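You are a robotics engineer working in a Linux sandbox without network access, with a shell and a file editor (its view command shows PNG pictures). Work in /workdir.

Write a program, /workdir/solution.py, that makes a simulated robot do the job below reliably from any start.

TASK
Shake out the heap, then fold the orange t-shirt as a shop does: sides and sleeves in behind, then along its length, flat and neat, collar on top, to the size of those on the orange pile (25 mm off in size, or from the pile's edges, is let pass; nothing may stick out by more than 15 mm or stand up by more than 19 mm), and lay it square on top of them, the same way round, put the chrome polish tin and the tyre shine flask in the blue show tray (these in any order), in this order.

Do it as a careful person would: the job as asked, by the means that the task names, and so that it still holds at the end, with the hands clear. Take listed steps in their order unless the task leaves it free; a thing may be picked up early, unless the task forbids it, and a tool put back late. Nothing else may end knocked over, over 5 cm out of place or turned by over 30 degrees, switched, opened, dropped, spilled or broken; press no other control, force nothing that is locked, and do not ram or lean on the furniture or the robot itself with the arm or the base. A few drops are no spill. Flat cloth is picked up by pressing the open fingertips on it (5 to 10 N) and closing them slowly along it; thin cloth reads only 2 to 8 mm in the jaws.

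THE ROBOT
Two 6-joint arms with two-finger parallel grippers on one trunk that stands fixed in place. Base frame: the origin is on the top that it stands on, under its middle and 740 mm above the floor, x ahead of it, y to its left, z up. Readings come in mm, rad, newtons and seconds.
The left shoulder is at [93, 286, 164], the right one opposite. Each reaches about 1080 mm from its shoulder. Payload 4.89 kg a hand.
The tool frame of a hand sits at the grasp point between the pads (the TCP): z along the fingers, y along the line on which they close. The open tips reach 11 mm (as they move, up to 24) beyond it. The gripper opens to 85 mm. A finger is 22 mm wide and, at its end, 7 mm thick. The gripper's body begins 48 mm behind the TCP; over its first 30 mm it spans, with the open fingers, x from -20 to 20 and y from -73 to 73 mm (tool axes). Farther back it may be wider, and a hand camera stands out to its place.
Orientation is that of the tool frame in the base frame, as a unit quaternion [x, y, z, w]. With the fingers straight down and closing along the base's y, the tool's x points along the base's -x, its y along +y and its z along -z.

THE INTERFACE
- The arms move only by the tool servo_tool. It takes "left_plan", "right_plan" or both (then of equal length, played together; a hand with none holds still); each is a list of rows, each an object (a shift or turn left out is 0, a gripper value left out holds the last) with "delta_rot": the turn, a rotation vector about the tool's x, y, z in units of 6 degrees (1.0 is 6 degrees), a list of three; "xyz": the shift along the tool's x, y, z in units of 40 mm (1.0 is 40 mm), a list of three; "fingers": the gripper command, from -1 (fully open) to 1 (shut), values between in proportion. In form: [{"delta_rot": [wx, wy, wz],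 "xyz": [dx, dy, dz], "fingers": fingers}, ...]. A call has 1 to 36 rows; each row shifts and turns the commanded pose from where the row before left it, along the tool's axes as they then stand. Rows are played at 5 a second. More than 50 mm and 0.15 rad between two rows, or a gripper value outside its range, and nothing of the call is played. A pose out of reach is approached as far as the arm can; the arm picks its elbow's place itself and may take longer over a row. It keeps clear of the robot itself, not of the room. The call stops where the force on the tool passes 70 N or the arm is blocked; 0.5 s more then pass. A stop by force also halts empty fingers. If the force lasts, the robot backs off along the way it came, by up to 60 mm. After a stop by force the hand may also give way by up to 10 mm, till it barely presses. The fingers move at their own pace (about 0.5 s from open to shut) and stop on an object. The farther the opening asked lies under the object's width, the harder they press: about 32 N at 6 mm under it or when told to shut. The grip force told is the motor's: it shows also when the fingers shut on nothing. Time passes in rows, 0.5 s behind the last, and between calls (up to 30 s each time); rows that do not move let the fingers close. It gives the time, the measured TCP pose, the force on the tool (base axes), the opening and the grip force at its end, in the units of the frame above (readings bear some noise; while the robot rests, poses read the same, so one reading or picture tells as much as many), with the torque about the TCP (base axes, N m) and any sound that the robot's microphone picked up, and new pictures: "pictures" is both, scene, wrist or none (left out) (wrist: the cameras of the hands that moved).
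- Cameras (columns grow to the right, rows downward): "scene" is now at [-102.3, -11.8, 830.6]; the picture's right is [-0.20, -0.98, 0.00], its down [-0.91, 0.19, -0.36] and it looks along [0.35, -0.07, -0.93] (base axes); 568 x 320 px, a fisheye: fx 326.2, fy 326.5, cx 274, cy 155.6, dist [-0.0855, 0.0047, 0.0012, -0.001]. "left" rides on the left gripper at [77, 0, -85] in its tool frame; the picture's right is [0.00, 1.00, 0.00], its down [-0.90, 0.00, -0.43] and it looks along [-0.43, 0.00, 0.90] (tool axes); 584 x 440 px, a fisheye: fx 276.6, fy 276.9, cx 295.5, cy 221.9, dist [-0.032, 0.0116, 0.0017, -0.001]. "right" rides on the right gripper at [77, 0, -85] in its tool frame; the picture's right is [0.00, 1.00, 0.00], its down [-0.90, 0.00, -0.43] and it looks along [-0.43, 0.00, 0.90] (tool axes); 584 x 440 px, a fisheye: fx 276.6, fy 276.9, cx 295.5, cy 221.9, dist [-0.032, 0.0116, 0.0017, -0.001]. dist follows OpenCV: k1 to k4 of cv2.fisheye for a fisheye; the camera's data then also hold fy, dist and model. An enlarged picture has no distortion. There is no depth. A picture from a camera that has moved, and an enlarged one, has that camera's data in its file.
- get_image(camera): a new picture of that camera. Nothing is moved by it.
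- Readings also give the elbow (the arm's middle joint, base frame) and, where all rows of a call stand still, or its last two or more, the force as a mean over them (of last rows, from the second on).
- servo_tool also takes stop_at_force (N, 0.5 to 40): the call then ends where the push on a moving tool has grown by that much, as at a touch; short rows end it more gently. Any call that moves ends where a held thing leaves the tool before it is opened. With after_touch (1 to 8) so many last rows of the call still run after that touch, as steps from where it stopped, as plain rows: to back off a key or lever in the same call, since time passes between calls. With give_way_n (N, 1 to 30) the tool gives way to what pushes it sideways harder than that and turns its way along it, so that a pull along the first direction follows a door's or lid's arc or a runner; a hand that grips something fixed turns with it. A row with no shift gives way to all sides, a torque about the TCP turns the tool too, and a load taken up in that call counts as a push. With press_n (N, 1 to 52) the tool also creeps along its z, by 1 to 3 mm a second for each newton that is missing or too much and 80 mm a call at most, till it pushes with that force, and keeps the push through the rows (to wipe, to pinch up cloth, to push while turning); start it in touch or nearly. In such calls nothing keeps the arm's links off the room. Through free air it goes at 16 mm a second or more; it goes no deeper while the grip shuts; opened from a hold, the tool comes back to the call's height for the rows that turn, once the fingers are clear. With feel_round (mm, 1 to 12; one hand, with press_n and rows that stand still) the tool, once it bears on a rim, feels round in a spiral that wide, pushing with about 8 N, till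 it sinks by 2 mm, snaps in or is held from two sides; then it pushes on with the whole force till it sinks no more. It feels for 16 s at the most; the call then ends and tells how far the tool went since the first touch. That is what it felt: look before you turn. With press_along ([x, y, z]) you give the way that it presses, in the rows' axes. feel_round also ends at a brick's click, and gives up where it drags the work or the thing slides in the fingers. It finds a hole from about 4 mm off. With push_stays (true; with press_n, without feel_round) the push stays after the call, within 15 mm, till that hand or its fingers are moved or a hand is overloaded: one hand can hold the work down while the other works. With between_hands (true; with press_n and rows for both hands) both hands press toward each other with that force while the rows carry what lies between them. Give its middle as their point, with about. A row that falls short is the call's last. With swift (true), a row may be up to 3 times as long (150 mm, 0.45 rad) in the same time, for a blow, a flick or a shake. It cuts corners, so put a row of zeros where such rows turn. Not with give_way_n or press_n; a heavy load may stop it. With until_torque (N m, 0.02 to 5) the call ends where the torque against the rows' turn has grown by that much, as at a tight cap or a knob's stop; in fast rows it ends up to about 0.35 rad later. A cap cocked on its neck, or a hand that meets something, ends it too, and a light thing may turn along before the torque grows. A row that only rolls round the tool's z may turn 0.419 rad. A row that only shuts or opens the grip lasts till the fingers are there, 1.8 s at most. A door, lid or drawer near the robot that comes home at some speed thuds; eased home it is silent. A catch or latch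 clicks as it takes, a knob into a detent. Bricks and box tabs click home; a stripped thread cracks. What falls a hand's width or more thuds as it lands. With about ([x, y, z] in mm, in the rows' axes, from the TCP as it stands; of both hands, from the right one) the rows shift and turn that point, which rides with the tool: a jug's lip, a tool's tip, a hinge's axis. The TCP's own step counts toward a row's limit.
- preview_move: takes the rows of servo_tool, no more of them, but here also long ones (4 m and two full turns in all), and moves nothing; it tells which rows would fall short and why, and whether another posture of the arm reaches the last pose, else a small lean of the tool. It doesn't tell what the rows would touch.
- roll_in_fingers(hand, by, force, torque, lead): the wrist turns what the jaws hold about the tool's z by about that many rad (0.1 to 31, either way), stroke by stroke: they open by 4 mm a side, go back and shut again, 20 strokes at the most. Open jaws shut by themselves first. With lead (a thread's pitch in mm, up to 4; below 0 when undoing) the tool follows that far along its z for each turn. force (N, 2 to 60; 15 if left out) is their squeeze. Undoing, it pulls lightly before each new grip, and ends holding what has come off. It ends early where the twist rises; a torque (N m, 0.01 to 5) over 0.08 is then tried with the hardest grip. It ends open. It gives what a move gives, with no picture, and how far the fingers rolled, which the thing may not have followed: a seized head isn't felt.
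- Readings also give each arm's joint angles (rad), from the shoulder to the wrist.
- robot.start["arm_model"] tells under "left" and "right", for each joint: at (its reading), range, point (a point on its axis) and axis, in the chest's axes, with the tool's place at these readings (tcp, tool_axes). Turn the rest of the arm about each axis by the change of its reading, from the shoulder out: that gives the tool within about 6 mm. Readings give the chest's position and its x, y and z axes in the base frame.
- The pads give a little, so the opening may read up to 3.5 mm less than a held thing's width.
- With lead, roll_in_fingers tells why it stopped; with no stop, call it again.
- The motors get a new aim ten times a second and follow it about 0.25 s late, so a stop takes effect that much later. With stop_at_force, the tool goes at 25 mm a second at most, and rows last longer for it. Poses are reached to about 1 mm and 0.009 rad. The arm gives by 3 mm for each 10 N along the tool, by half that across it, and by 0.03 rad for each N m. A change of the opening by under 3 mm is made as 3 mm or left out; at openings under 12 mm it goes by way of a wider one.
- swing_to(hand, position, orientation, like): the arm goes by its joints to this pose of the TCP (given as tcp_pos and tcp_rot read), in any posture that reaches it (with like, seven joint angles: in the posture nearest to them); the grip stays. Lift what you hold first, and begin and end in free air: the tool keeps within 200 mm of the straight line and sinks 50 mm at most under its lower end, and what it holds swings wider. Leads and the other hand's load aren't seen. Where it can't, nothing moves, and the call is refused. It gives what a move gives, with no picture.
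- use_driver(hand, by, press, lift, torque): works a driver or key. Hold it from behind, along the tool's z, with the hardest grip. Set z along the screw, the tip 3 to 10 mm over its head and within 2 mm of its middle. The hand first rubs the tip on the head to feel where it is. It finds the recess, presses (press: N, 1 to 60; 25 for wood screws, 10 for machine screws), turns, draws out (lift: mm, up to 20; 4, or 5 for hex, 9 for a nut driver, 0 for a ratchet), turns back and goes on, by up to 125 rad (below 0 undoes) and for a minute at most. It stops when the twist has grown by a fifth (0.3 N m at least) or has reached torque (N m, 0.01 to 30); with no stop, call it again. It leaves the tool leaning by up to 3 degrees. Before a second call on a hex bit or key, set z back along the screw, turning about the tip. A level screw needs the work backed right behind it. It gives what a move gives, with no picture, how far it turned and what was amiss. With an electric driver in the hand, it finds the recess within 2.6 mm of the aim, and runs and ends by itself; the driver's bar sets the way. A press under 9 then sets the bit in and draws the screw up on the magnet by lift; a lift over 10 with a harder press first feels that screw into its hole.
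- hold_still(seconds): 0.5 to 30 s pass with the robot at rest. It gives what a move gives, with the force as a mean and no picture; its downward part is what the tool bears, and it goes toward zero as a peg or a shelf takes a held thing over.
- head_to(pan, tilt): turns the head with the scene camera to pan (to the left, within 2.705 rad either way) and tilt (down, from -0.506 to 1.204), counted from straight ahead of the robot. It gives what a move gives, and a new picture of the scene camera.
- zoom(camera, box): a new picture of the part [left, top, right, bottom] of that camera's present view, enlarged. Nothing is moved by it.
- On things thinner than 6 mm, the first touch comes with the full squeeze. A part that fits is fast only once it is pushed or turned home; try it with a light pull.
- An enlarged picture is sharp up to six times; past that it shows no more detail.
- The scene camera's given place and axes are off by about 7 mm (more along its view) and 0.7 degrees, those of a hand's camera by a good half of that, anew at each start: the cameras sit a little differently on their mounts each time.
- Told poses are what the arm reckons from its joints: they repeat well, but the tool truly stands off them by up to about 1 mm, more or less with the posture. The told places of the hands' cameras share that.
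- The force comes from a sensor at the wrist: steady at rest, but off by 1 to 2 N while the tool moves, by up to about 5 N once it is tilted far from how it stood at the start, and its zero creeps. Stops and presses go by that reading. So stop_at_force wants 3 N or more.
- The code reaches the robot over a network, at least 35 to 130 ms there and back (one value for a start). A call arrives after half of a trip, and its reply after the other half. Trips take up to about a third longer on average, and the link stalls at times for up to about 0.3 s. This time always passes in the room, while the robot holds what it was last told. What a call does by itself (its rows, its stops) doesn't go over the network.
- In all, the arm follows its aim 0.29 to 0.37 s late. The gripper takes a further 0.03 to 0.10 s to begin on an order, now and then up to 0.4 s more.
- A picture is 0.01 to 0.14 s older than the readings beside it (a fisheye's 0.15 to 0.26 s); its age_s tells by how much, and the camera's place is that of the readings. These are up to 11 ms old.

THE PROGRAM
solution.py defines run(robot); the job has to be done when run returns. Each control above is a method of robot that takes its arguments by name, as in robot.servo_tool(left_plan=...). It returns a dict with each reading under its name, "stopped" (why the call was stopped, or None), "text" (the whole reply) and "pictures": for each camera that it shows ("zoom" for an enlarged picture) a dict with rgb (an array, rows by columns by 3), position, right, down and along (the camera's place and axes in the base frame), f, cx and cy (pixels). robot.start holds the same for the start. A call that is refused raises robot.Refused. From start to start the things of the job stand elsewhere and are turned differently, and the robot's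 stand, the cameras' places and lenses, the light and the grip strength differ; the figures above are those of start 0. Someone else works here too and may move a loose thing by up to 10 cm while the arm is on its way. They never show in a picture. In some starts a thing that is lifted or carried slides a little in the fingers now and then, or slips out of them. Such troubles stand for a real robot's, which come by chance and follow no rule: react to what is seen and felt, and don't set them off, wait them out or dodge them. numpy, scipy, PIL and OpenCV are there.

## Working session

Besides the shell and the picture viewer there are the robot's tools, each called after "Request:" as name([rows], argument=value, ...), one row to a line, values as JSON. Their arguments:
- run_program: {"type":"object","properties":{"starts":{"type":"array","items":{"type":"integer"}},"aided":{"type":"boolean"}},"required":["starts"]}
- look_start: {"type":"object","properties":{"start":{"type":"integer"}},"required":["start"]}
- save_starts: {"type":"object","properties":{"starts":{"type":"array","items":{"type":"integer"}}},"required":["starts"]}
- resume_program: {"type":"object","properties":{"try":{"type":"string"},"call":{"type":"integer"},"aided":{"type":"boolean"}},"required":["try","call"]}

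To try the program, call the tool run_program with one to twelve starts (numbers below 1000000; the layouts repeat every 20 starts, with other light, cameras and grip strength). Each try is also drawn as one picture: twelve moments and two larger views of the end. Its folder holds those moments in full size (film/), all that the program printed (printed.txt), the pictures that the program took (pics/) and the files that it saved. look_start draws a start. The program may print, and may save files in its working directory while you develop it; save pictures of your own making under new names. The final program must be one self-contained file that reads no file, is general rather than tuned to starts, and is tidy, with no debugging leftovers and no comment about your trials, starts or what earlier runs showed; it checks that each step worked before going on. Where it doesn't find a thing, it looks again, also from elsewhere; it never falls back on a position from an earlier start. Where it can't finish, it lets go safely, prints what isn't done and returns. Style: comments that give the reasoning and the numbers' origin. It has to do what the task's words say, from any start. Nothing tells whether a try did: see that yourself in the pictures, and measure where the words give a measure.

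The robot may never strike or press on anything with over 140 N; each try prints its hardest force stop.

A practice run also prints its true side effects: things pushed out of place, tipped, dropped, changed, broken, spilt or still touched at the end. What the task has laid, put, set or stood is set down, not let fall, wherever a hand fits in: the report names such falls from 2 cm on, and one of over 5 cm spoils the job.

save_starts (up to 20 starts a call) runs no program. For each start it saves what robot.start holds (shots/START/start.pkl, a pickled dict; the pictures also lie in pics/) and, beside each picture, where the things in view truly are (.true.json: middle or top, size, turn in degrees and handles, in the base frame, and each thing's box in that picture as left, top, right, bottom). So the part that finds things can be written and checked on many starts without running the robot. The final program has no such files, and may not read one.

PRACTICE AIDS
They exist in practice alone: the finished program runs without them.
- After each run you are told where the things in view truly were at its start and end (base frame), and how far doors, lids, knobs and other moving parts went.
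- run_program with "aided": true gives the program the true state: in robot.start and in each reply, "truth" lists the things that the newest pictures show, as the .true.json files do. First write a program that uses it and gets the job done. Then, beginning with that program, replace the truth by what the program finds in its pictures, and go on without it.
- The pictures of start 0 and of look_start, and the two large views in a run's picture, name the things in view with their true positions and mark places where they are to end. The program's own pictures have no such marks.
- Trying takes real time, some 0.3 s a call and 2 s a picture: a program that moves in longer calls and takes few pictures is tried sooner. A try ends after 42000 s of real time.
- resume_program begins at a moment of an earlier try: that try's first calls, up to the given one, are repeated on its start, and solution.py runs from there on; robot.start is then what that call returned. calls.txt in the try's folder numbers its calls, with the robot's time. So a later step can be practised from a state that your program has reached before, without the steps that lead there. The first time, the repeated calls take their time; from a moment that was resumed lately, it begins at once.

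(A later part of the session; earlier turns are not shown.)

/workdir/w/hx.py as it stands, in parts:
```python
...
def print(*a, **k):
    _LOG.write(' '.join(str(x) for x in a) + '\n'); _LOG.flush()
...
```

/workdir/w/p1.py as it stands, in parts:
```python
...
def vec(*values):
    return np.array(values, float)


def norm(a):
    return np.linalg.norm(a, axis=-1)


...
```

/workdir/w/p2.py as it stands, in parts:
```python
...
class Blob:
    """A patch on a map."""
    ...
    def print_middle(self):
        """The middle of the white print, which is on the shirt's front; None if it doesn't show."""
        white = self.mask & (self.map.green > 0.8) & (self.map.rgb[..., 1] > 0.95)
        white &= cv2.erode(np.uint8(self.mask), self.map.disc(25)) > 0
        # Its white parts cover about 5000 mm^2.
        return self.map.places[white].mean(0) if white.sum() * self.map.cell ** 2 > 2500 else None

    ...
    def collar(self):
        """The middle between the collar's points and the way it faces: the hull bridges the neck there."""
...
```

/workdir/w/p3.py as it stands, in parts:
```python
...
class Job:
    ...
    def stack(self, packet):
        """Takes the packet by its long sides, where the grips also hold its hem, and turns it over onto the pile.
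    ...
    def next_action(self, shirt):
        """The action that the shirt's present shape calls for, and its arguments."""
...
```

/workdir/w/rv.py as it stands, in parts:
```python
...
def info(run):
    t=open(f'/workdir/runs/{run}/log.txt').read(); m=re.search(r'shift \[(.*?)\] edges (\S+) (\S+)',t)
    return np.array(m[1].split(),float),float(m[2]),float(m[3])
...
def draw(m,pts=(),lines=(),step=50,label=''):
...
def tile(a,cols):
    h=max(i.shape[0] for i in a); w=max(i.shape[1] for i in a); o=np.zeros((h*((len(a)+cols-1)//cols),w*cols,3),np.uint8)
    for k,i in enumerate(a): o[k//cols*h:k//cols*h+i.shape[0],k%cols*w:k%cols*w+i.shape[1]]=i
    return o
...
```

```bash
cd /workdir && cat w/p3.py | tail -n +331; cat w/hx.py w/r1.py w/r2.py
```

```text
    # ---- onto the pile

    def slide_pile(self, goal):
        """Moves the pile in one stroke of the open fingers against a long side."""
        pile = self.pile
        shift, turn = goal.middle - pile.middle, wrap(angle_of(goal.axis) - angle_of(pile.axis))
        side = -np.sign(shift @ pile.across)
        # Pushed off its middle by c, a sliding box turns by c / 127^2 for each mm; 127 is its mean radius.
        offset = np.clip(side * 127 ** 2 * turn / norm(shift), -115, 115)

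        def fingers(share, distance, z):
            box = Box(pile.middle + share * shift, heading(angle_of(pile.axis) + share * turn), 0, 0)
            # From the robot's side the hand leans, so that only its tips touch, below what lies on top.
            lean = 20 * DEG * box.across * (side < 0)
            return Pose(box.point(side * (PILE_WIDTH / 2 + 10 + distance), offset), z, angle_of(box.across), lean, OPEN)

        self.arms.move({L: [fingers(0, 25, 220), fingers(0, 25, 80)]}, 120)
        self.arms.move({L: [fingers(0, 25, 9)] + [fingers(share, 0, 9) for share in np.linspace(0, 1, 5)]
                        + [fingers(1, 20, 9), fingers(1, 25, 90)]}, [35] + [13] * 5 + [25, 45])

    def bring_pile_in_reach(self, packet, grip_y):
        """The right arm can't reach over the pile where it stands, so it is drawn closer for a moment."""
        def reach(pile):
            return max(norm(pile.point(PIN_INSET - packet.width / 2, y) - FOOT[R]) for y in (-packet.length / 2, grip_y))

        def drawback(goal):
            rim = np.array([goal.point(-goal.width / 2, y) for y in np.linspace(-0.5, 0.5, 20) * goal.length])
            clashes = (reach(goal) - CARRY_REACH, 12 - packet.outside(rim).min())
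            return np.maximum(clashes, 0).sum() + 0.05 * norm(goal.middle - pile.middle)

        self.pile = self.find_pile(self.pile.middle, beside=packet)
        for _ in range(2):
            pile = self.pile
            if reach(pile) < CARRY_REACH + 15:
                return
            start = angle_of(pile.axis)
            goals = [Box(pile.middle + travel * left_of(heading(start + turn / 2)), heading(start + turn), pile.width, pile.length)
                     for travel in range(15, 220, 5) for turn in np.linspace(0, 115 * travel / 127 ** 2, 9)
                     if start + turn < 112 * DEG or turn == 0]
            goal = min(goals, key=drawback)
            self.slide_pile(goal)
            self.pile = self.find_pile(goal.middle, beside=packet)

    def stack(self, packet):
        """Takes the packet by its long sides, where the grips also hold its hem, and turns it over onto the pile.

        The hands lean inward till they point at each other, roll, and come upright again the other way round.
        """
        # The hem lies this far from the collar's points; the fold's bend takes up 11 less than it shows.
        overhang = 2 * packet.length - LENGTH + 11 + CARRY_BEYOND_HEM
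        tail, grip_y = packet.length - overhang, packet.length / 2 - overhang
        self.bring_pile_in_reach(packet, grip_y)
        pile = self.pile
        lying = Box(packet.middle, -packet.axis, packet.width, packet.length)  # with its axis the way it travels

        def grips(box, y, rolled, floor=0):
            return {hand: scoop(hand, box.point(side * packet.width / 2, y), -side * box.across,
                                angle_of(box.across) + side * (-90 if rolled else 90) * DEG, PACKET_THICKNESS, floor)
                    for hand, side in SIDES.items()}

        self.take(grips(lying, -grip_y, False), 5)
        landing = grip_y - tail + 25
        between = Box((lying.middle + pile.middle) / 2, unit(lying.axis + pile.axis), 0, 0)
        stages = [  # over which box, where along it, how high, how far rolled, how far leaned inward
            (lying, 20 - grip_y, 110, 18, 40), (lying, 90 - grip_y, tail + 30, 45, 60), (lying, 130 - grip_y, tail + 100, 90, 90),
            (lying, 130 - grip_y, tail + 100, 140, 70), (between, landing + 60, tail + 100, ROLL_OVER, 45),
            (pile, landing, tail + 70, 160, 30), (pile, landing, tail + PILE_TOP - 10, 150, 27),
            (pile, grip_y - 90, PILE_TOP + 90, 150, 27), (pile, grip_y, PILE_TOP + 25, 155, 27), (pile, grip_y, PILE_TOP + 5, 165, 27)]
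        ways = {L: [], R: []}
        for box, y, z, roll, lean in stages:
            for hand, (*_, held) in grips(box, y, roll > 90).items():
                pose = held.but(z=held.z + z, lean=-SIDES[hand] * lean * DEG * box.across)
                ways[hand].append(pose.turned((180 * (roll > 90) - roll) * DEG * vec(*box.across, 0)))
        # The last 15 degrees are left out, which keeps the right wrist off the left upper arm.
        opening = {hand: [pose.turned(15 * DEG * vec(*pile.across, 0)) for pose in poses[-2::-1]]
                   for hand, poses in grips(pile, grip_y, True, PILE_TOP + 5).items()}
        for hand, poses in opening.items():
            poses += [poses[-1].but(z=poses[-1].z + 40),
                      poses[-1].but(at=poses[-1].at + SIDES[hand] * (30 * pile.across + 40 * pile.axis), z=poses[-1].z + 60)]
        self.lay(ways, opening)

    def return_pile(self):
        for _ in range(3):
            self.pile = self.find_pile(self.pile.middle, PILE_TOP + 10)
            if abs((self.home.middle - self.pile.middle) @ self.pile.across) < 12:
                break
            self.slide_pile(self.home)
            self.pile = self.home

    def next_action(self, shirt):
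        """The action that the shirt's present shape calls for, and its arguments."""
        collar = shirt.collar()
        if collar and shirt.print_middle() is None and shirt.area > 80000:
            box, ragged = as_folded(shirt, collar[1])
            if ragged < 30 and abs(box.width - PILE_WIDTH) < 30:
                if abs(box.length - PILE_LENGTH) < 35:
                    return self.stack if box.axis[1] < -np.cos(15 * DEG) else self.turn_packet, box
                if box.length > 570 and box.axis[1] > 0.9:
                    return self.fold_hem, shirt, box
            half_folded = box.length > 570 and box.axis[1] > 0.9 and as_half_folded(shirt, *collar)
            if half_folded:
                return self.fold_side, shirt, *half_folded
        grips = collar and shirt.area > 150000 and as_flat(shirt, *collar) or as_diagonal(shirt)
        return (self.lay_face_down, *grips) if grips else (self.shake_out, shirt)

    def fold_shirt(self):
        for _ in range(MOST_ACTIONS):
            shirt = self.find_shirt()
            try:
                action, *arguments = self.next_action(shirt)
                action(*arguments)
                if action == self.stack:
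                    return self.return_pile()
            except Trouble as trouble:
                print("Once more, since", trouble)
                self.put_down()
        raise Trouble("the shirt would not fold neatly")

    # ---- the tin and the flask

    def locate(self, find, near, z):
        """Moves the right camera over a thing till it is seen from right above, first from higher up if need be."""
        def seen_from(spot, height):
            now = self.arms.pose(R)
            pose = Pose(spot + CAMERA_BEHIND * heading(PARKED.yaw), height, PARKED.yaw, gap=OPEN)
            self.arms.move({R: [now.but(z=max(now.z, 150)), pose]}, 110)
            return find(self.picture(R), spot)

        wider = [box.middle + offset for offset in ((0, 0), (110, 0), (-110, 0)) for box in (self.board, self.tray)]
        for _ in range(10):
            box = seen_from(near, z)
            while box is None and wider:
                box, near = seen_from(wider.pop(0), 330), None
            if box is None:
                break
            if near is not None and norm(box.middle - near) < 10:
                return box
            near = box.middle
        raise Trouble("it is nowhere in view")

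    def put_in_tray(self, find, width, grip_z, clearance, end):
        """Stands a thing in one half of the tray, gripped across `width` with the tips at height grip_z.

        It is carried with its foot at the height `clearance`, no higher than it must, in case it slips.
        """
        arms, near = self.arms, self.board.middle
        for _ in range(5):
            tray = self.tray = self.locate(find_tray, self.tray.middle, 260)
            thing = self.locate(find, near, 170)
            near = thing.middle
            if tray.outside(thing.middle) < -width / 2:
                return
            # In the tray the jaws close across it, and the camera stands out away from the flask.
            yaw = grip_yaw = angle_of(tray.axis)
            if find is find_flask:
                grip_yaw = wrap(angle_of(thing.across), np.pi)
                yaw = grip_yaw + wrap(yaw - grip_yaw, np.pi)
            grip = Pose(thing.middle, grip_z, grip_yaw, gap=OPEN)
            arms.move({R: [grip.but(z=170), grip.but(z=BOARD_TOP + FLASK_HEIGHT + 10)]})
            arms.move({R: [grip]}, 20, stop_at_force=5)
            if not arms.state["stopped"]:
                arms.move({R: [grip.but(gap=gap) for gap in (width + 10, width + 2, width - 5, width - 5)]})
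            if abs(arms.gap(R) - width) < 4.5 and arms.state[R + "_gripper_force"] > 8:
                spot, clear = tray.point(0, 38 * end), grip_z - BOARD_TOP + clearance
                try:
                    arms.move({R: [Pose(thing.middle, clear, grip_yaw), Pose(spot, clear, yaw)]}, 30)
                except Trouble as trouble:
                    print("Once more, since", trouble)
                # Wherever the hand has got to, what it holds is set down by touch rather than let fall.
                near = arms.pose(R).at
                arms.move({R: [arms.pose(R).but(z=grip_z - 12)]}, 8, stop_at_force=4)
            arms.move({R: [arms.pose(R).but(gap=max(width + 20, arms.gap(R)))] * 3})
        raise Trouble("it could not be stood in the tray")


def run(robot):
    job = Job(robot)
    steps = {
        "looking the bench over": job.survey,
        "folding the t-shirt onto the pile": job.fold_shirt,
        "putting the flask in the tray": lambda: job.put_in_tray(find_flask, FLASK_WIDTH, 55, BOARD_TOP + TIN_HEIGHT + 6, 1),
        "putting the tin in the tray": lambda: job.put_in_tray(find_tin, TIN_WIDTH, 22, TRAY_TOP + 8, -1),
        "clearing the hands": lambda: job.withdraw(OVERVIEW)}
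    for done, step in enumerate(steps.values()):
        try:
            step()
        except (Trouble, robot.Refused) as trouble:
            print(f"Stopped, since {trouble}. Not done:", ", ".join(list(steps)[done:]))
            return


# ======================================================================== trial harness
import time, pickle, traceback
_LOG = open('log.txt', 'w'); _print = print
def print(*a, **k):
    _LOG.write(' '.join(str(x) for x in a) + '\n'); _LOG.flush()
np.set_printoptions(precision=1, suppress=True)
STARTPOS = [[523, 396], [624, 342], [548, 304], [461, 524], [495, 264], [552, 251], [520, 293], [537, 335], [575, 407], [482, 287], [529, 187], [610, 331], [543, 307], [570, 378], [497, 261], [501, 252], [502, 250], [540, 152], [526, 390], [571, 359]]
def B3(p): return TO_BENCH.apply(p)
def I(p): return np.round(p).astype(int).tolist()
class Logged:
    def __init__(s, robot):
        s.r = robot; s.start = robot.start; s.Refused = robot.Refused; s.n = 0; s.T = {}; s.log = []; s.t0 = time.time(); s.lastT = None
        for th in reversed(robot.start.get('truth') or []): s.T[th['name']] = th
    def __getattr__(s, name):
        def call(**k):
            t = time.time(); o = getattr(s.r, name)(**k); s.n += 1
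            for th in reversed(o.get('truth') or []): s.T[th['name']] = th
            line = '%3d %-10s %2d wall %5.1f' % (s.n, name, len(k.get('left_plan') or k.get('right_plan') or []), time.time() - t)
            if 'left_tcp_pos' in o:
                line += ' t=%.1f' % o['time_s']
                for h in (L, R):
                    if name == 'servo_tool' and h + '_plan' in k:
                        r = TO_BENCH * Rotation.from_quat(o[h + '_tcp_rot']); g = min(o[h + '_grip_width'], 85)
                        p = Pose.of(B3(o[h + '_tcp_pos']) + tip_reach(g) * r.apply(UP), r)
                        line += ' | %s %s y%d l%d w%.1f g%d F%s' % (h[0].upper(), p.tips, p.yaw / DEG, norm(p.lean) / DEG, g, o[h + '_gripper_force'], B3(o[h + '_contact_force']))
            print(line, (o.get('stopped') or '')[:160])
            for l in o.get('text', '').split('\n'):
                if any(w in l for w in ('reach', 'sound', 'short', 'heard')): print('      !', l[:260])
            th = s.T.get('orange t-shirt')
            if th and th != s.lastT:
                s.lastT = th; print('      T', I(B3(th['own_corners'])), I(B3(th['neck'])), th['lies_open'], th['top_z'])
            s.log.append((s.n, name, '', {a: b for a, b in o.items() if a != 'pictures'}))
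            pickle.dump(s.log, open('log.pkl', 'wb'))
            return o
        return call
def show(v):
    if isinstance(v, Box): return 'Box(%s %.1fdeg %dx%d)' % (v.middle, angle_of(v.axis) / DEG - 90, v.width, v.length)
    if isinstance(v, Blob): return 'Blob(%s area %d fill %.2f)' % (show(v.box), v.area, v.fill)
    if isinstance(v, (tuple, list)): return '(' + ', '.join(map(show, v)) + ')'
    if isinstance(v, dict): return show(list(v.values()))
    return getattr(v, '__name__', None) or str(v)
def traced(f):
    def g(self, *a, **k):
        print('==', f.__name__, show(a), 'min %.1f' % ((time.time() - self.robot.t0) / 60)); r = f(self, *a, **k)
        if r is not None: print('  ->', f.__name__, show(r))
        return r
    return g
for _n in 'survey find_pile find_shirt put_down shake_out lay_diagonal far_fold_site lay_face_down fold_side slide_shirt fold_hem turn_packet slide_pile stack return_pile locate put_in_tray'.split():
    if hasattr(Job, _n): setattr(Job, _n, traced(getattr(Job, _n)))
def save_view(blob, name, pts=()):
    m = blob.map; im = np.ascontiguousarray(np.clip(m.rgb * 140, 0, 255).astype(np.uint8)[:, :, ::-1])
    cv2.polylines(im, [m.cells(blob.outline)], True, (0, 255, 0), 1)
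    for p in pts: cv2.circle(im, tuple(int(x) for x in m.cells(p)), 3, (255, 0, 0), -1)
    cv2.imwrite('v_%s.png' % name, im.transpose(1, 0, 2)[::-1, ::-1])
def truth_box(t): return Box(B3(t['centre'])[:2], left_of(heading(wrap((t['yaw'] - 45) * DEG, np.pi))), *t['size'][:2])
def which(robot): return int(np.argmin(norm(np.array(STARTPOS) - robot.start['left_tcp_pos'][:2])))
def report(job):
    print('shift', job.shift, 'edges', job.right_edge, job.left_edge, 'things_end %.0f lane %.0f' % (job.things_end, job.lane), show(job.home))
    for n, t in job.robot.T.items():
        if t.get('size') and 'centre' in t: print('   truth', n, show(truth_box(t)), 'max u %.0f' % truth_box(t).corners()[:, 0].max())
def attempt(job, f, *a):
    try: return f(*a)
    except (Trouble, job.robot.Refused) as e:
        print('!!! TROUBLE', f.__name__, e); job.notes.append(str(e)[:60])
class Shape:
    edge, inward = Blob.edge, Blob.inward
    def __init__(s, c):
        c = np.array(c); s.outline = s.points = np.vstack([np.linspace(c[i], c[(i + 1) % len(c)], 400) for i in range(len(c))])
def rehearse(job, early=True):
    arms = job.arms; edge = job.right_edge; lane = job.lane
    real_gap = arms.gap; arms.gap = lambda h: max(real_gap(h), 3)
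    job.withdraw(OVERVIEW)
    if early:
        attempt(job, job.shake_out, job.heap)
        if arms.asked[R] > 20:
            attempt(job, job.take, {R: pinch(R, vec(lane - 45, edge + 80), 77 * DEG, 60)}); attempt(job, job.lay_diagonal, 735)
        job.withdraw(OVERVIEW)
    attempt(job, job.lay_face_down, vec(lane + 50, min(edge + 560, 75)), vec(lane - 110, edge + 50), heading(64 * DEG)); job.withdraw(OVERVIEW)
    hem, a = job.far_fold_site(); c = right_of(a); o = hem - 143 * c
    P = [o + x * c + y * a for x, y in [(143, 0), (143, 632), (76, 667), (-76, 667), (-229, 586), (-352, 490), (-291, 372), (-229, 400), (-229, 0)]]
    attempt(job, job.fold_side, Shape(P), hem + 300 * a, a, P[5], P[8]); job.withdraw(OVERVIEW)
    strip = Box(hem - 138 * c + 333 * a, a, 276, 667)
    low = strip.corners()[:, 1].min()
    if low < edge + 32:
        attempt(job, job.fold_hem, Shape(strip.corners()), strip); job.withdraw(OVERVIEW)
        strip = Box(strip.middle + (edge + 40 - low) * a, a, 276, 667)
    attempt(job, job.fold_hem, Shape(strip.corners()), strip); job.withdraw(OVERVIEW)
    packet = Box(strip.point(0, -333 + 200), a, 282, 370)
    attempt(job, job.turn_packet, packet); job.withdraw(OVERVIEW)
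    packet = Box(vec(job.things_end + 228, edge + 215), heading(-85 * DEG), 282, 370)
    attempt(job, job.stack, packet)
    attempt(job, job.return_pile)
    arms.gap = real_gap
def rehearsal(job):
        job.heap = sh = job.find_shirt(); save_view(sh, 'heap')
        tip = sh.outline[np.argmax(norm(sh.outline - sh.middle))]; inward = sh.inward(tip)
        job.take({L: pinch(L, tip + 18 * inward, wrap(angle_of(inward) + 65 * DEG, np.pi) - 65 * DEG, 70)}, 6)
        p = job.arms.pose(L)
        job.arms.move({L: [p.but(z=300), Pose((640, -50), 780, 0), Pose((680, job.left_edge + 250), 780, 0), Pose((680, job.left_edge + 330), 500, 0), Pose((680, job.left_edge + 330), 100, 0), Pose((680, job.left_edge + 330), 100, 0, gap=85)]}, 140)
        rehearse(job, False); report(job)
        attempt(job, job.put_in_tray, find_flask, FLASK_WIDTH, 55, 52, 1); attempt(job, job.put_in_tray, find_tin, TIN_WIDTH, 22, 38, -1)
        job.withdraw(OVERVIEW)
CURRENT = ['']; SPLITS = {}; SNAP = [0]
def snap(robot, name):
    z = robot.zoom(camera='scene', box=[124, 0, 444, 320])['pictures']['zoom']; SNAP[0] += 1
    cv2.imwrite('s_%02d_%s.png' % (SNAP[0], name), z['rgb'][:, :, ::-1])
_move = Arms.move; _depth = [0]
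def _split_move(self, ways, step=48, **o):
    count = max(map(len, ways.values())); steps = list(np.broadcast_to(step, count))
    cuts = SPLITS.get(CURRENT[0], []) if count >= 8 and not _depth[0] and len(ways) == 2 and self.asked[L] < 20 else []
    _depth[0] += 1
    try:
        for a, b in zip([0] + cuts, cuts + [count]):
            _move(self, {h: w[min(a, len(w) - 1):b] for h, w in ways.items()}, steps[a:b], **o)
            if b < count: snap(self.robot, '%s%d' % (CURRENT[0], b))
    finally: _depth[0] -= 1
Arms.move = _split_move
def named(n):
    f = getattr(Job, n)
    def g(self, *a):
        CURRENT[0] = n
        try: return f(self, *a)
        finally: CURRENT[0] = ''
    g.__name__ = n; setattr(Job, n, g)
for _n in 'shake_out lay_diagonal lay_face_down fold_side fold_hem turn_packet stack'.split(): named(_n)
def chain(job, minutes, last='', force=True):
    robot = job.robot
    for k in range(14):
        shirt = job.find_shirt(); save_view(shirt, '%02d_%s' % (k, last)); snap(robot, 'after_' + last)
        if time.time() - robot.t0 > minutes * 60: job.notes.append('TIME'); return
        try:
            action, *args = job.next_action(shirt); name = action.__name__; collar = shirt.collar()
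            print('print', shirt.print_middle(), 'collar', collar, 'chosen', name)
            guess = vec(0, -1) if last == 'turn_packet' else vec(0, 1)
            axis = collar[1] if collar else max(shirt.box.axis, -shirt.box.axis, shirt.box.across, -shirt.box.across, key=lambda d: d @ guess)
            box = None
            if shirt.fill > 0.7: box, ragged = as_folded(shirt, axis); print('as_folded', show(box), ragged)
            if force and shirt.print_middle() is None:
                if last == 'lay_face_down' and name != 'fold_side' and shirt.area > 190000:
                    top = collar[0] if collar else shirt.extreme(vec(0, 1))
                    fold = np.array([shirt.edge(top - y * guess, vec(1, 0)) for y in np.linspace(70, 570, 9)]); a = unit(fold[:4].mean(0) - fold[5:].mean(0)); c = right_of(a)
                    action, args = job.fold_side, (shirt, fold.mean(0), a, shirt.extreme(-c + 0.1 * a), shirt.extreme(-c - 1.5 * a)); print('FORCED', fold)
                if last in ('fold_side', 'fold_hem') and name not in ('fold_hem', 'turn_packet') and box and box.length > 540 and box.width < 360:
                    action, args = job.fold_hem, (shirt, box); print('FORCED')
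                if last in ('fold_hem', 'turn_packet') and name not in ('turn_packet', 'stack') and box and box.length < 460:
                    action, args = job.stack if box.axis[1] < -0.95 else job.turn_packet, (box,); print('FORCED')
            if action.__name__ in ('shake_out', 'lay_face_down') and time.time() - robot.t0 > LATE * 60: job.notes.append('LATE'); return
            last = action.__name__; job.notes.append(last); action(*args)
            if last == 'stack':
                snap(robot, 'stacked'); job.find_pile(job.pile.middle, PILE_TOP + 15); save_view(job.pile_seen, 'pile0'); job.return_pile(); save_view(job.pile_seen, 'pile'); snap(robot, 'returned'); return True
        except Trouble as e:
            print('!!! TROUBLE', e); job.notes.append(str(e)[:50]); snap(robot, 'trouble'); job.put_down(); last = 'trouble'
def run(robot):
    job = Job(Logged(robot)); job.notes = []; n = which(robot); globals().update(VARIANTS.get(n, {})); print('layout', n, VARIANTS.get(n))
    try:
        job.robot.head_to(pan=0.48, tilt=0.76); job.survey(); report(job)
        if n in REHEARSE: SPLITS.clear(); rehearsal(job)
        elif chain(job, MINUTES):
            job.put_in_tray(find_flask, FLASK_WIDTH, 55, 52, 1); job.put_in_tray(find_tin, TIN_WIDTH, 22, 38, -1); job.withdraw(OVERVIEW)
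        report(job)
    except Exception: print(traceback.format_exc()); job.notes.append('CRASH')
    _print(job.notes)
```

```bash
cd /workdir && cat w/rv.py w/show.py w/lg.sh; ls runs | tail -20; ls runs/010_start1 runs/010_start1/pics | head -80
```

```text
# load helpers for offline study of a run: views(run) -> list of (call, Picture, truth)
import sys,pickle,glob,json,os,re,numpy as np,cv2
exec(''.join(open(f'/workdir/w/{n}.py').read() for n in ('p1','p2','p3')))
np.set_printoptions(precision=1,suppress=True)
def loadz(f,shift=np.zeros(3)):
    j=json.load(open(f[:-4]+'.json')); j['rgb']=np.ascontiguousarray(cv2.imread(f)[:,:,::-1]); return Picture(j,shift)
def info(run):
    t=open(f'/workdir/runs/{run}/log.txt').read(); m=re.search(r'shift \[(.*?)\] edges (\S+) (\S+)',t)
    return np.array(m[1].split(),float),float(m[2]),float(m[3])
def truth_at(run,call):
    th=None
    for n,_,_,o in pickle.load(open(f'/workdir/runs/{run}/log.pkl','rb')):
        if n>call: break
        for t in o.get('truth') or []:
            if t['name']=='orange t-shirt': th=t
    return th
def draw(m,pts=(),lines=(),step=50,label=''):
    im=np.ascontiguousarray(np.clip(m.rgb*150,0,255).astype(np.uint8)[:,:,::-1].transpose(1,0,2)[::-1,::-1]); H,W=im.shape[:2]
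    px=lambda p:(int(round(W-1-(p[1]-m.low[1])/m.cell)),int(round(H-1-(p[0]-m.low[0])/m.cell)))
    for u in range(int(np.ceil(m.low[0]/step))*step,int(m.low[0]+H*m.cell),step):
        y=px((u,0))[1]; im[y,::4]=255; cv2.putText(im,str(u),(0,y),0,.35,(255,255,0),1)
    for v in range(int(np.ceil(m.low[1]/step))*step,int(m.low[1]+W*m.cell),step):
        x=px((0,v))[0]; im[::4,x]=255
        if v%100==0: cv2.putText(im,str(v),(x-10,H-3),0,.35,(255,255,0),1)
    for l in lines: cv2.polylines(im,[np.array([px(p) for p in l])],True,(0,255,0),1)
    for p,c in pts: cv2.circle(im,px(p),3,c,-1)
    cv2.putText(im,label,(30,12),0,.45,(0,255,0),1); return im
def tile(a,cols):
    h=max(i.shape[0] for i in a); w=max(i.shape[1] for i in a); o=np.zeros((h*((len(a)+cols-1)//cols),w*cols,3),np.uint8)
    for k,i in enumerate(a): o[k//cols*h:k//cols*h+i.shape[0],k%cols*w:k%cols*w+i.shape[1]]=i
    return o
def views(run):
    """[(call, file, name)] of the find_shirt pictures"""
    t=open(f'/workdir/runs/{run}/log.txt').read().split('\n'); zs=[int(l.split()[0]) for l in t if re.match(r'\s*\d+ zoom',l)]
    fs=sorted(glob.glob(f'/workdir/runs/{run}/pics/*zoom.png')); out=[]; last=None; act='heap'
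    for l in t:
        if re.match(r'\s*\d+ zoom',l): last=int(l.split()[0])
        m=re.match(r'== (shake_out|lay_flat|fold_sides|fold_length|stack|put_down|\w*lay\w*|\w*fold\w*)',l)
        if m: act=m[1]
        if '-> find_shirt' in l: out.append((last,fs[zs.index(last)],act))
    return out
def B3(p): return TO_BENCH.apply(p)
import sys,glob,os
sys.path.insert(0,'/workdir/w')
from geo import *
# show.py run_dir pattern... -> w/t.png
d=sys.argv[1]; a=[]
sc=float(os.environ.get('SC',1)); cols=int(os.environ.get('COLS',3))
for pat in sys.argv[2:]:
    for f in sorted(glob.glob(f'/workdir/runs/{d}/{pat}')):
        im=cv2.imread(f); im=cv2.resize(im,None,fx=sc,fy=sc,interpolation=cv2.INTER_AREA)
        cv2.putText(im,f.split('/')[3][:12]+' '+os.path.basename(f)[:-4],(4,14),0,0.45,(0,255,0),1); a.append(im)
cv2.imwrite('/workdir/w/t.png',tile(a,cols))
#!/bin/bash
# lg.sh run_dir from_pattern [n]: compact log
grep -v -E 'hold_still|zoom ' /workdir/runs/$1/log.txt | awk '/^      T/{if($0==p)next; p=$0} {print}' | sed -e 's/servo_tool/s/; s/  */ /g; s/\.[0-9]\([] ,]\)/\1/g' | awk -v pat="$2" '$0~pat{f=1} f' | head -${3:-60} | cut -c1-${W:-230}
008_start3
008_start7
009_start0
009_start1
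009_start11
009_start17
009_start3
009_start6
010_start0
010_start1
010_start16
010_start17
010_start6
010_start7
011_start0
011_start16
011_start17
011_start18
011_start3
011_start6
runs/010_start1:
calls.txt
film.png
log.pkl
log.txt
printed.txt
s_01_after_.png
s_02_lay_diagonal3.png
s_03_after_shake_out.png
s_04_after_lay_flat.png
s_05_fold_sides5.png
s_06_after_fold_sides.png
s_07_fold_length3.png
s_08_fold_length5.png
s_09_after_fold_length.png
s_10_stack3.png
s_11_stack6.png
s_12_stacked.png
s_13_trouble.png
s_14_after_trouble.png
solution.py
v_00_.png
v_01_shake_out.png
v_02_lay_flat.png
v_03_fold_sides.png
v_04_fold_length.png
v_05_trouble.png
```

```bash
cd /workdir && cat > w/ov.py <<'EOF'
# offline: rebuild Blobs from saved v_*.png maps and classify them
import sys,glob,re,numpy as np,cv2
exec(open('/workdir/w/rv.py').read())
class M(Map):
    def __init__(s,f,low):
        im=cv2.imread(f)[::-1,::-1].transpose(1,0,2); s.line=(im==(0,255,0)).all(-1)
        im=cv2.inpaint(np.ascontiguousarray(im),np.uint8(s.line),2,cv2.INPAINT_TELEA)
        s.rgb=(im[:,:,::-1]+.5)/140; s.cell=1.5; s.low=vec(*low); s.z=8
        s.places=np.stack(np.meshgrid(low[0]+1.5*np.arange(im.shape[1]),low[1]+1.5*np.arange(im.shape[0])),-1)
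        s.seen=s.rgb.sum(-1)>0.05; s.green,s.blue=s.rgb[...,1]/s.rgb[...,0],s.rgb[...,2]/s.rgb[...,0]
def blob_of(f):
    run=f.split('/')[-2]; sh,re_,le=info(run); m=M(f,(90,re_+2))
    cs,_=cv2.findContours(np.uint8(m.line),cv2.RETR_EXTERNAL,cv2.CHAIN_APPROX_NONE)
    return Blob(m,max(cs,key=cv2.contourArea))
if __name__=='__main__':
    class J(Job):
        def __init__(s): pass
    ims=[]
    for f in sorted(sum((glob.glob('/workdir/runs/'+p) for p in sys.argv[1:]),[])):
        b=blob_of(f); a,*args=J().next_action(b); c=b.collar()
        print(f[14:],a.__name__,int(b.area),'print',b.print_middle(),'collar',c,[x for x in args if isinstance(x,np.ndarray)])
        pts=[(x,(255,0,0)) for x in args if isinstance(x,np.ndarray) and norm(x)>2]+([(c[0],(255,255,255))] if c else [])
        ims.append(draw(b.map,pts,[b.outline[::3]],100,f[14:]+' '+a.__name__))
    import os
    cv2.imwrite('/workdir/w/t.png',cv2.resize(tile(ims,int(os.environ.get('COLS',3))),None,fx=float(os.environ.get('SC',.8)),fy=float(os.environ.get('SC',.8)),interpolation=cv2.INTER_AREA))
EOF
python3 w/ov.py '010_*/v_0*.png' '009_*/v_0*.png' 2>&1 | cut -c1-220; python3 w/ov.py '010_*/v_01*.png' >/dev/null
```

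```text
009_start0/v_00_.png shake_out 42003 print None collar None []
009_start0/v_01_shake_out.png lay_face_down 118181 print None collar None [array([466.2,  20.3]), array([ 257. , -424.4]), array([0.5, 0.9])]
009_start0/v_02_lay_flat.png lay_face_down 266307 print [424.1 -18.7] collar [array([421.5, 213.5]), array([-0.1,  1. ])] [array([282.1, 150. ]), array([ 236.1, -435.3]), array([-0.1,  1. ])]
009_start0/v_03_trouble.png shake_out 134984 print None collar None []
009_start0/v_04_trouble.png shake_out 134901 print None collar None []
009_start0/v_05_trouble.png shake_out 135148 print None collar None []
009_start0/v_06_trouble.png shake_out 135150 print None collar None []
009_start0/v_07_trouble.png shake_out 135123 print None collar None []
009_start0/v_08_trouble.png shake_out 135110 print None collar None []
009_start0/v_09_trouble.png shake_out 134914 print None collar None []
009_start1/v_00_.png shake_out 43744 print None collar None []
009_start1/v_01_shake_out.png lay_face_down 132345 print None collar None [array([480.5,  -0.3]), array([ 276.8, -465.3]), array([0.5, 0.9])]
009_start1/v_02_lay_flat.png lay_face_down 282129 print [428.7 -81.2] collar [array([436.5, 160.2]), array([-0.,  1.])] [array([296.5,  97.5]), array([ 241.9, -484.7]), array([-0.,  1.])]
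009_start1/v_03_fold_sides.png shake_out 156982 print [389.  -71.8] collar [array([423.8, 169.2]), array([0., 1.])] []
009_start11/v_00_.png shake_out 45256 print None collar None []
009_start11/v_01_shake_out.png lay_face_down 138510 print None collar [array([636.,  -4.]), array([0.5, 0.9])] [array([491.6,  -0.7]), array([ 328.1, -485.4]), array([0.5, 0.9])]
009_start11/v_02_lay_flat.png lay_face_down 258502 print [487.4 -74.8] collar [array([485.2, 167. ]), array([-0.1,  1. ])] [array([350. ,  94.6]), array([ 311. , -483.9]), array([-0.1,  1. ])]
009_start11/v_03_fold_sides.png shake_out 148196 print None collar [array([496.5, 173. ]), array([-0.1,  1. ])] []
009_start17/v_00_.png shake_out 40983 print None collar None []
009_start17/v_01_shake_out.png lay_face_down 118568 print None collar None [array([475. ,  11.4]), array([ 217.2, -453.2]), array([0.5, 0.9])]
009_start17/v_02_lay_flat.png lay_face_down 258365 print [394.5 -75.8] collar [array([393.8, 165.5]), array([-0.1,  1. ])] [array([254.3, 102. ]), array([ 205. , -479.1]), array([-0.1,  1. ])]
009_start17/v_03_fold_sides.png shake_out 144893 print [394.1 -71.8] collar [array([419.2, 170. ]), array([0., 1.])] []
009_start17/v_04_fold_length.png shake_out 86145 print [ 386.3 -361.7] collar [array([ 390.8, -109.8]), array([-0.1,  1. ])] []
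009_start17/v_05_trouble.png shake_out 23357 print None collar [array([ 632.2, -197.5]), array([0.3, 1. ])] []
009_start17/v_06_trouble.png shake_out 39039 print None collar [array([397.5,  71. ]), array([-0.6,  0.8])] []
009_start6/v_00_.png shake_out 36798 print None collar None []
009_start6/v_01_shake_out.png lay_face_down 74029 print None collar [array([486.8, -73.8]), array([-0.1,  1. ])] [array([510.1, -99. ]), array([ 372.3, -449.2]), array([0.1, 1. ])]
009_start6/v_02_shake_out.png shake_out 87608 print None collar [array([ 326.2, -427. ]), array([-0.5, -0.8])] []
009_start6/v_03_shake_out.png shake_out 101425 print None collar [array([ 252. , -112.8]), array([-0.6,  0.8])] []
009_start6/v_04_shake_out.png shake_out 115004 print None collar None []
009_start6/v_05_shake_out.png shake_out 101862 print None collar None []
010_start0/v_00_.png shake_out 41901 print None collar None []
010_start0/v_01_shake_out.png lay_face_down 122593 print None collar None [array([507.7,  79.8]), array([ 307.7, -392.6]), array([0.4, 0.9])]
010_start0/v_02_lay_flat.png lay_face_down 249318 print [473.  -29.6] collar [array([505.5, 211.2]), array([-0.,  1.])] [array([363.1, 151.5]), array([ 223.6, -426.5]), array([-0.,  1.])]
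010_start0/v_03_trouble.png shake_out 136055 print None collar [array([518.2, 119.8]), array([0., 1.])] []
010_start0/v_04_lay_flat.png lay_face_down 216074 print [387.2 -80.9] collar [array([402. , 140.8]), array([-0.1,  1. ])] [array([509.1, 106.9]), array([ 299.7, -434.6]), array([0.4, 0.9])]
010_start0/v_05_fold_sides.png shake_out 157815 print [359.7 -65.8] collar [array([401.2, 167. ]), array([0., 1.])] []
010_start0/v_06_fold_length.png lay_face_down 109757 print [ 358.  -323.4] collar [array([374.2, -91.8]), array([-0.1,  1. ])] [array([ 437.1, -111.3]), array([ 273.5, -436.5]), array([0.3, 0.9])]
010_start1/v_00_.png shake_out 43794 print None collar None []
010_start1/v_01_shake_out.png lay_face_down 135956 print None collar None [array([498.8,  58.8]), array([ 334. , -450.9]), array([0.4, 0.9])]
010_start1/v_02_lay_flat.png lay_face_down 304065 print [418.2 -48.9] collar [array([421.5, 185. ]), array([-0.1,  1. ])] [array([282.8, 110.9]), array([ 231.4, -469.7]), array([-0.1,  1. ])]
010_start1/v_03_fold_sides.png shake_out 190408 print [387.9 -78.9] collar [array([412.5, 164. ]), array([0., 1.])] []
010_start1/v_04_fold_length.png lay_face_down 121059 print [ 385.8 -378.4] collar None [array([ 487. , -145.9]), array([ 327.4, -481.1]), array([0.3, 0.9])]
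010_start1/v_05_trouble.png shake_out 50418 print None collar None []
010_start16/v_00_.png shake_out 36913 print None collar None []
010_start16/v_01_shake_out.png lay_face_down 121180 print None collar None [array([511.1,  68.6]), array([ 319.4, -437.6]), array([0.3, 0.9])]
010_start16/v_02_lay_flat.png lay_face_down 283448 print [405.1 -46.3] collar [array([411. , 182.8]), array([-0.1,  1. ])] [array([274.3, 118.4]), array([ 220.4, -467.6]), array([-0.1,  1. ])]
010_start16/v_03_fold_sides.png shake_out 158708 print [379.5 -71.9] collar [array([404.2, 169.2]), array([-0.,  1.])] []
010_start16/v_04_fold_length.png shake_out 111746 print [ 374.9 -367.6] collar [array([ 390. , -119.5]), array([-0.1,  1. ])] []
010_start17/v_00_.png shake_out 40950 print None collar None []
010_start17/v_01_shake_out.png lay_face_down 119490 print None collar None [array([487.1,  51.1]), array([ 265.8, -440.6]), array([0.4, 0.9])]
010_start17/v_02_lay_flat.png lay_face_down 251424 print [390.7 -68.4] collar [array([405. , 157.2]), array([-0.2,  1. ])] [array([268.7, 103.3]), array([ 211.1, -470.4]), array([-0.2,  1. ])]
010_start17/v_03_shake_out.png lay_face_down 129321 print None collar [array([ 195.8, -164.5]), array([-0.9,  0.4])] [array([431.3,  37.5]), array([ 267.1, -449.6]), array([-0.,  1.])]
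010_start17/v_04_lay_flat.png lay_face_down 244399 print None collar [array([ 113.2, -169.8]), array([-1. , -0.1])] [array([463.8,  34.6]), array([ 207.5, -457.7]), array([0.9, 0.5])]
010_start6/v_00_.png shake_out 36794 print None collar [array([ 530.2, -343.8]), array([ 0.2, -1. ])] []
010_start6/v_01_shake_out.png lay_face_down 131006 print None collar None [array([525.1,  62.9]), array([ 375.6, -440.3]), array([0.4, 0.9])]
010_start6/v_02_lay_flat.png lay_face_down 295024 print [442.2 -45.8] collar [array([441., 176.]), array([-0.1,  1. ])] [array([304.3, 107.9]), array([ 259.5, -473.6]), array([-0.1,  1. ])]
010_start6/v_03_fold_sides.png shake_out 188885 print [405.6 -76.8] collar [array([432. , 166.2]), array([0., 1.])] []
010_start6/v_04_fold_length.png lay_face_down 121176 print [ 401.  -369.3] collar [array([ 417.8, -118.8]), array([-0.,  1.])] [array([ 488.3, -136.8]), array([ 299.8, -480.9]), array([0.3, 0.9])]
010_start7/v_00_.png shake_out 43971 print None collar None []
010_start7/v_01_shake_out.png lay_face_down 130191 print None collar None [array([527.5,  58.1]), array([ 384.3, -433.3]), array([0.3, 0.9])]
010_start7/v_02_lay_flat.png lay_face_down 270623 print [444.3 -51.6] collar [array([471. , 177.5]), array([-0.,  1.])] [array([328. , 121.5]), array([ 286.8, -470.1]), array([-0.,  1.])]
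010_start7/v_03_fold_sides.png shake_out 173002 print [421.7 -72.7] collar [array([450. , 171.5]), array([0., 1.])] []
010_start7/v_04_fold_length.png lay_face_down 109197 print [ 422.  -375.9] collar [array([ 433.5, -126.2]), array([-0.,  1.])] [array([ 507.9, -144.4]), array([ 337.5, -481.4]), array([0.3, 0.9])]
```

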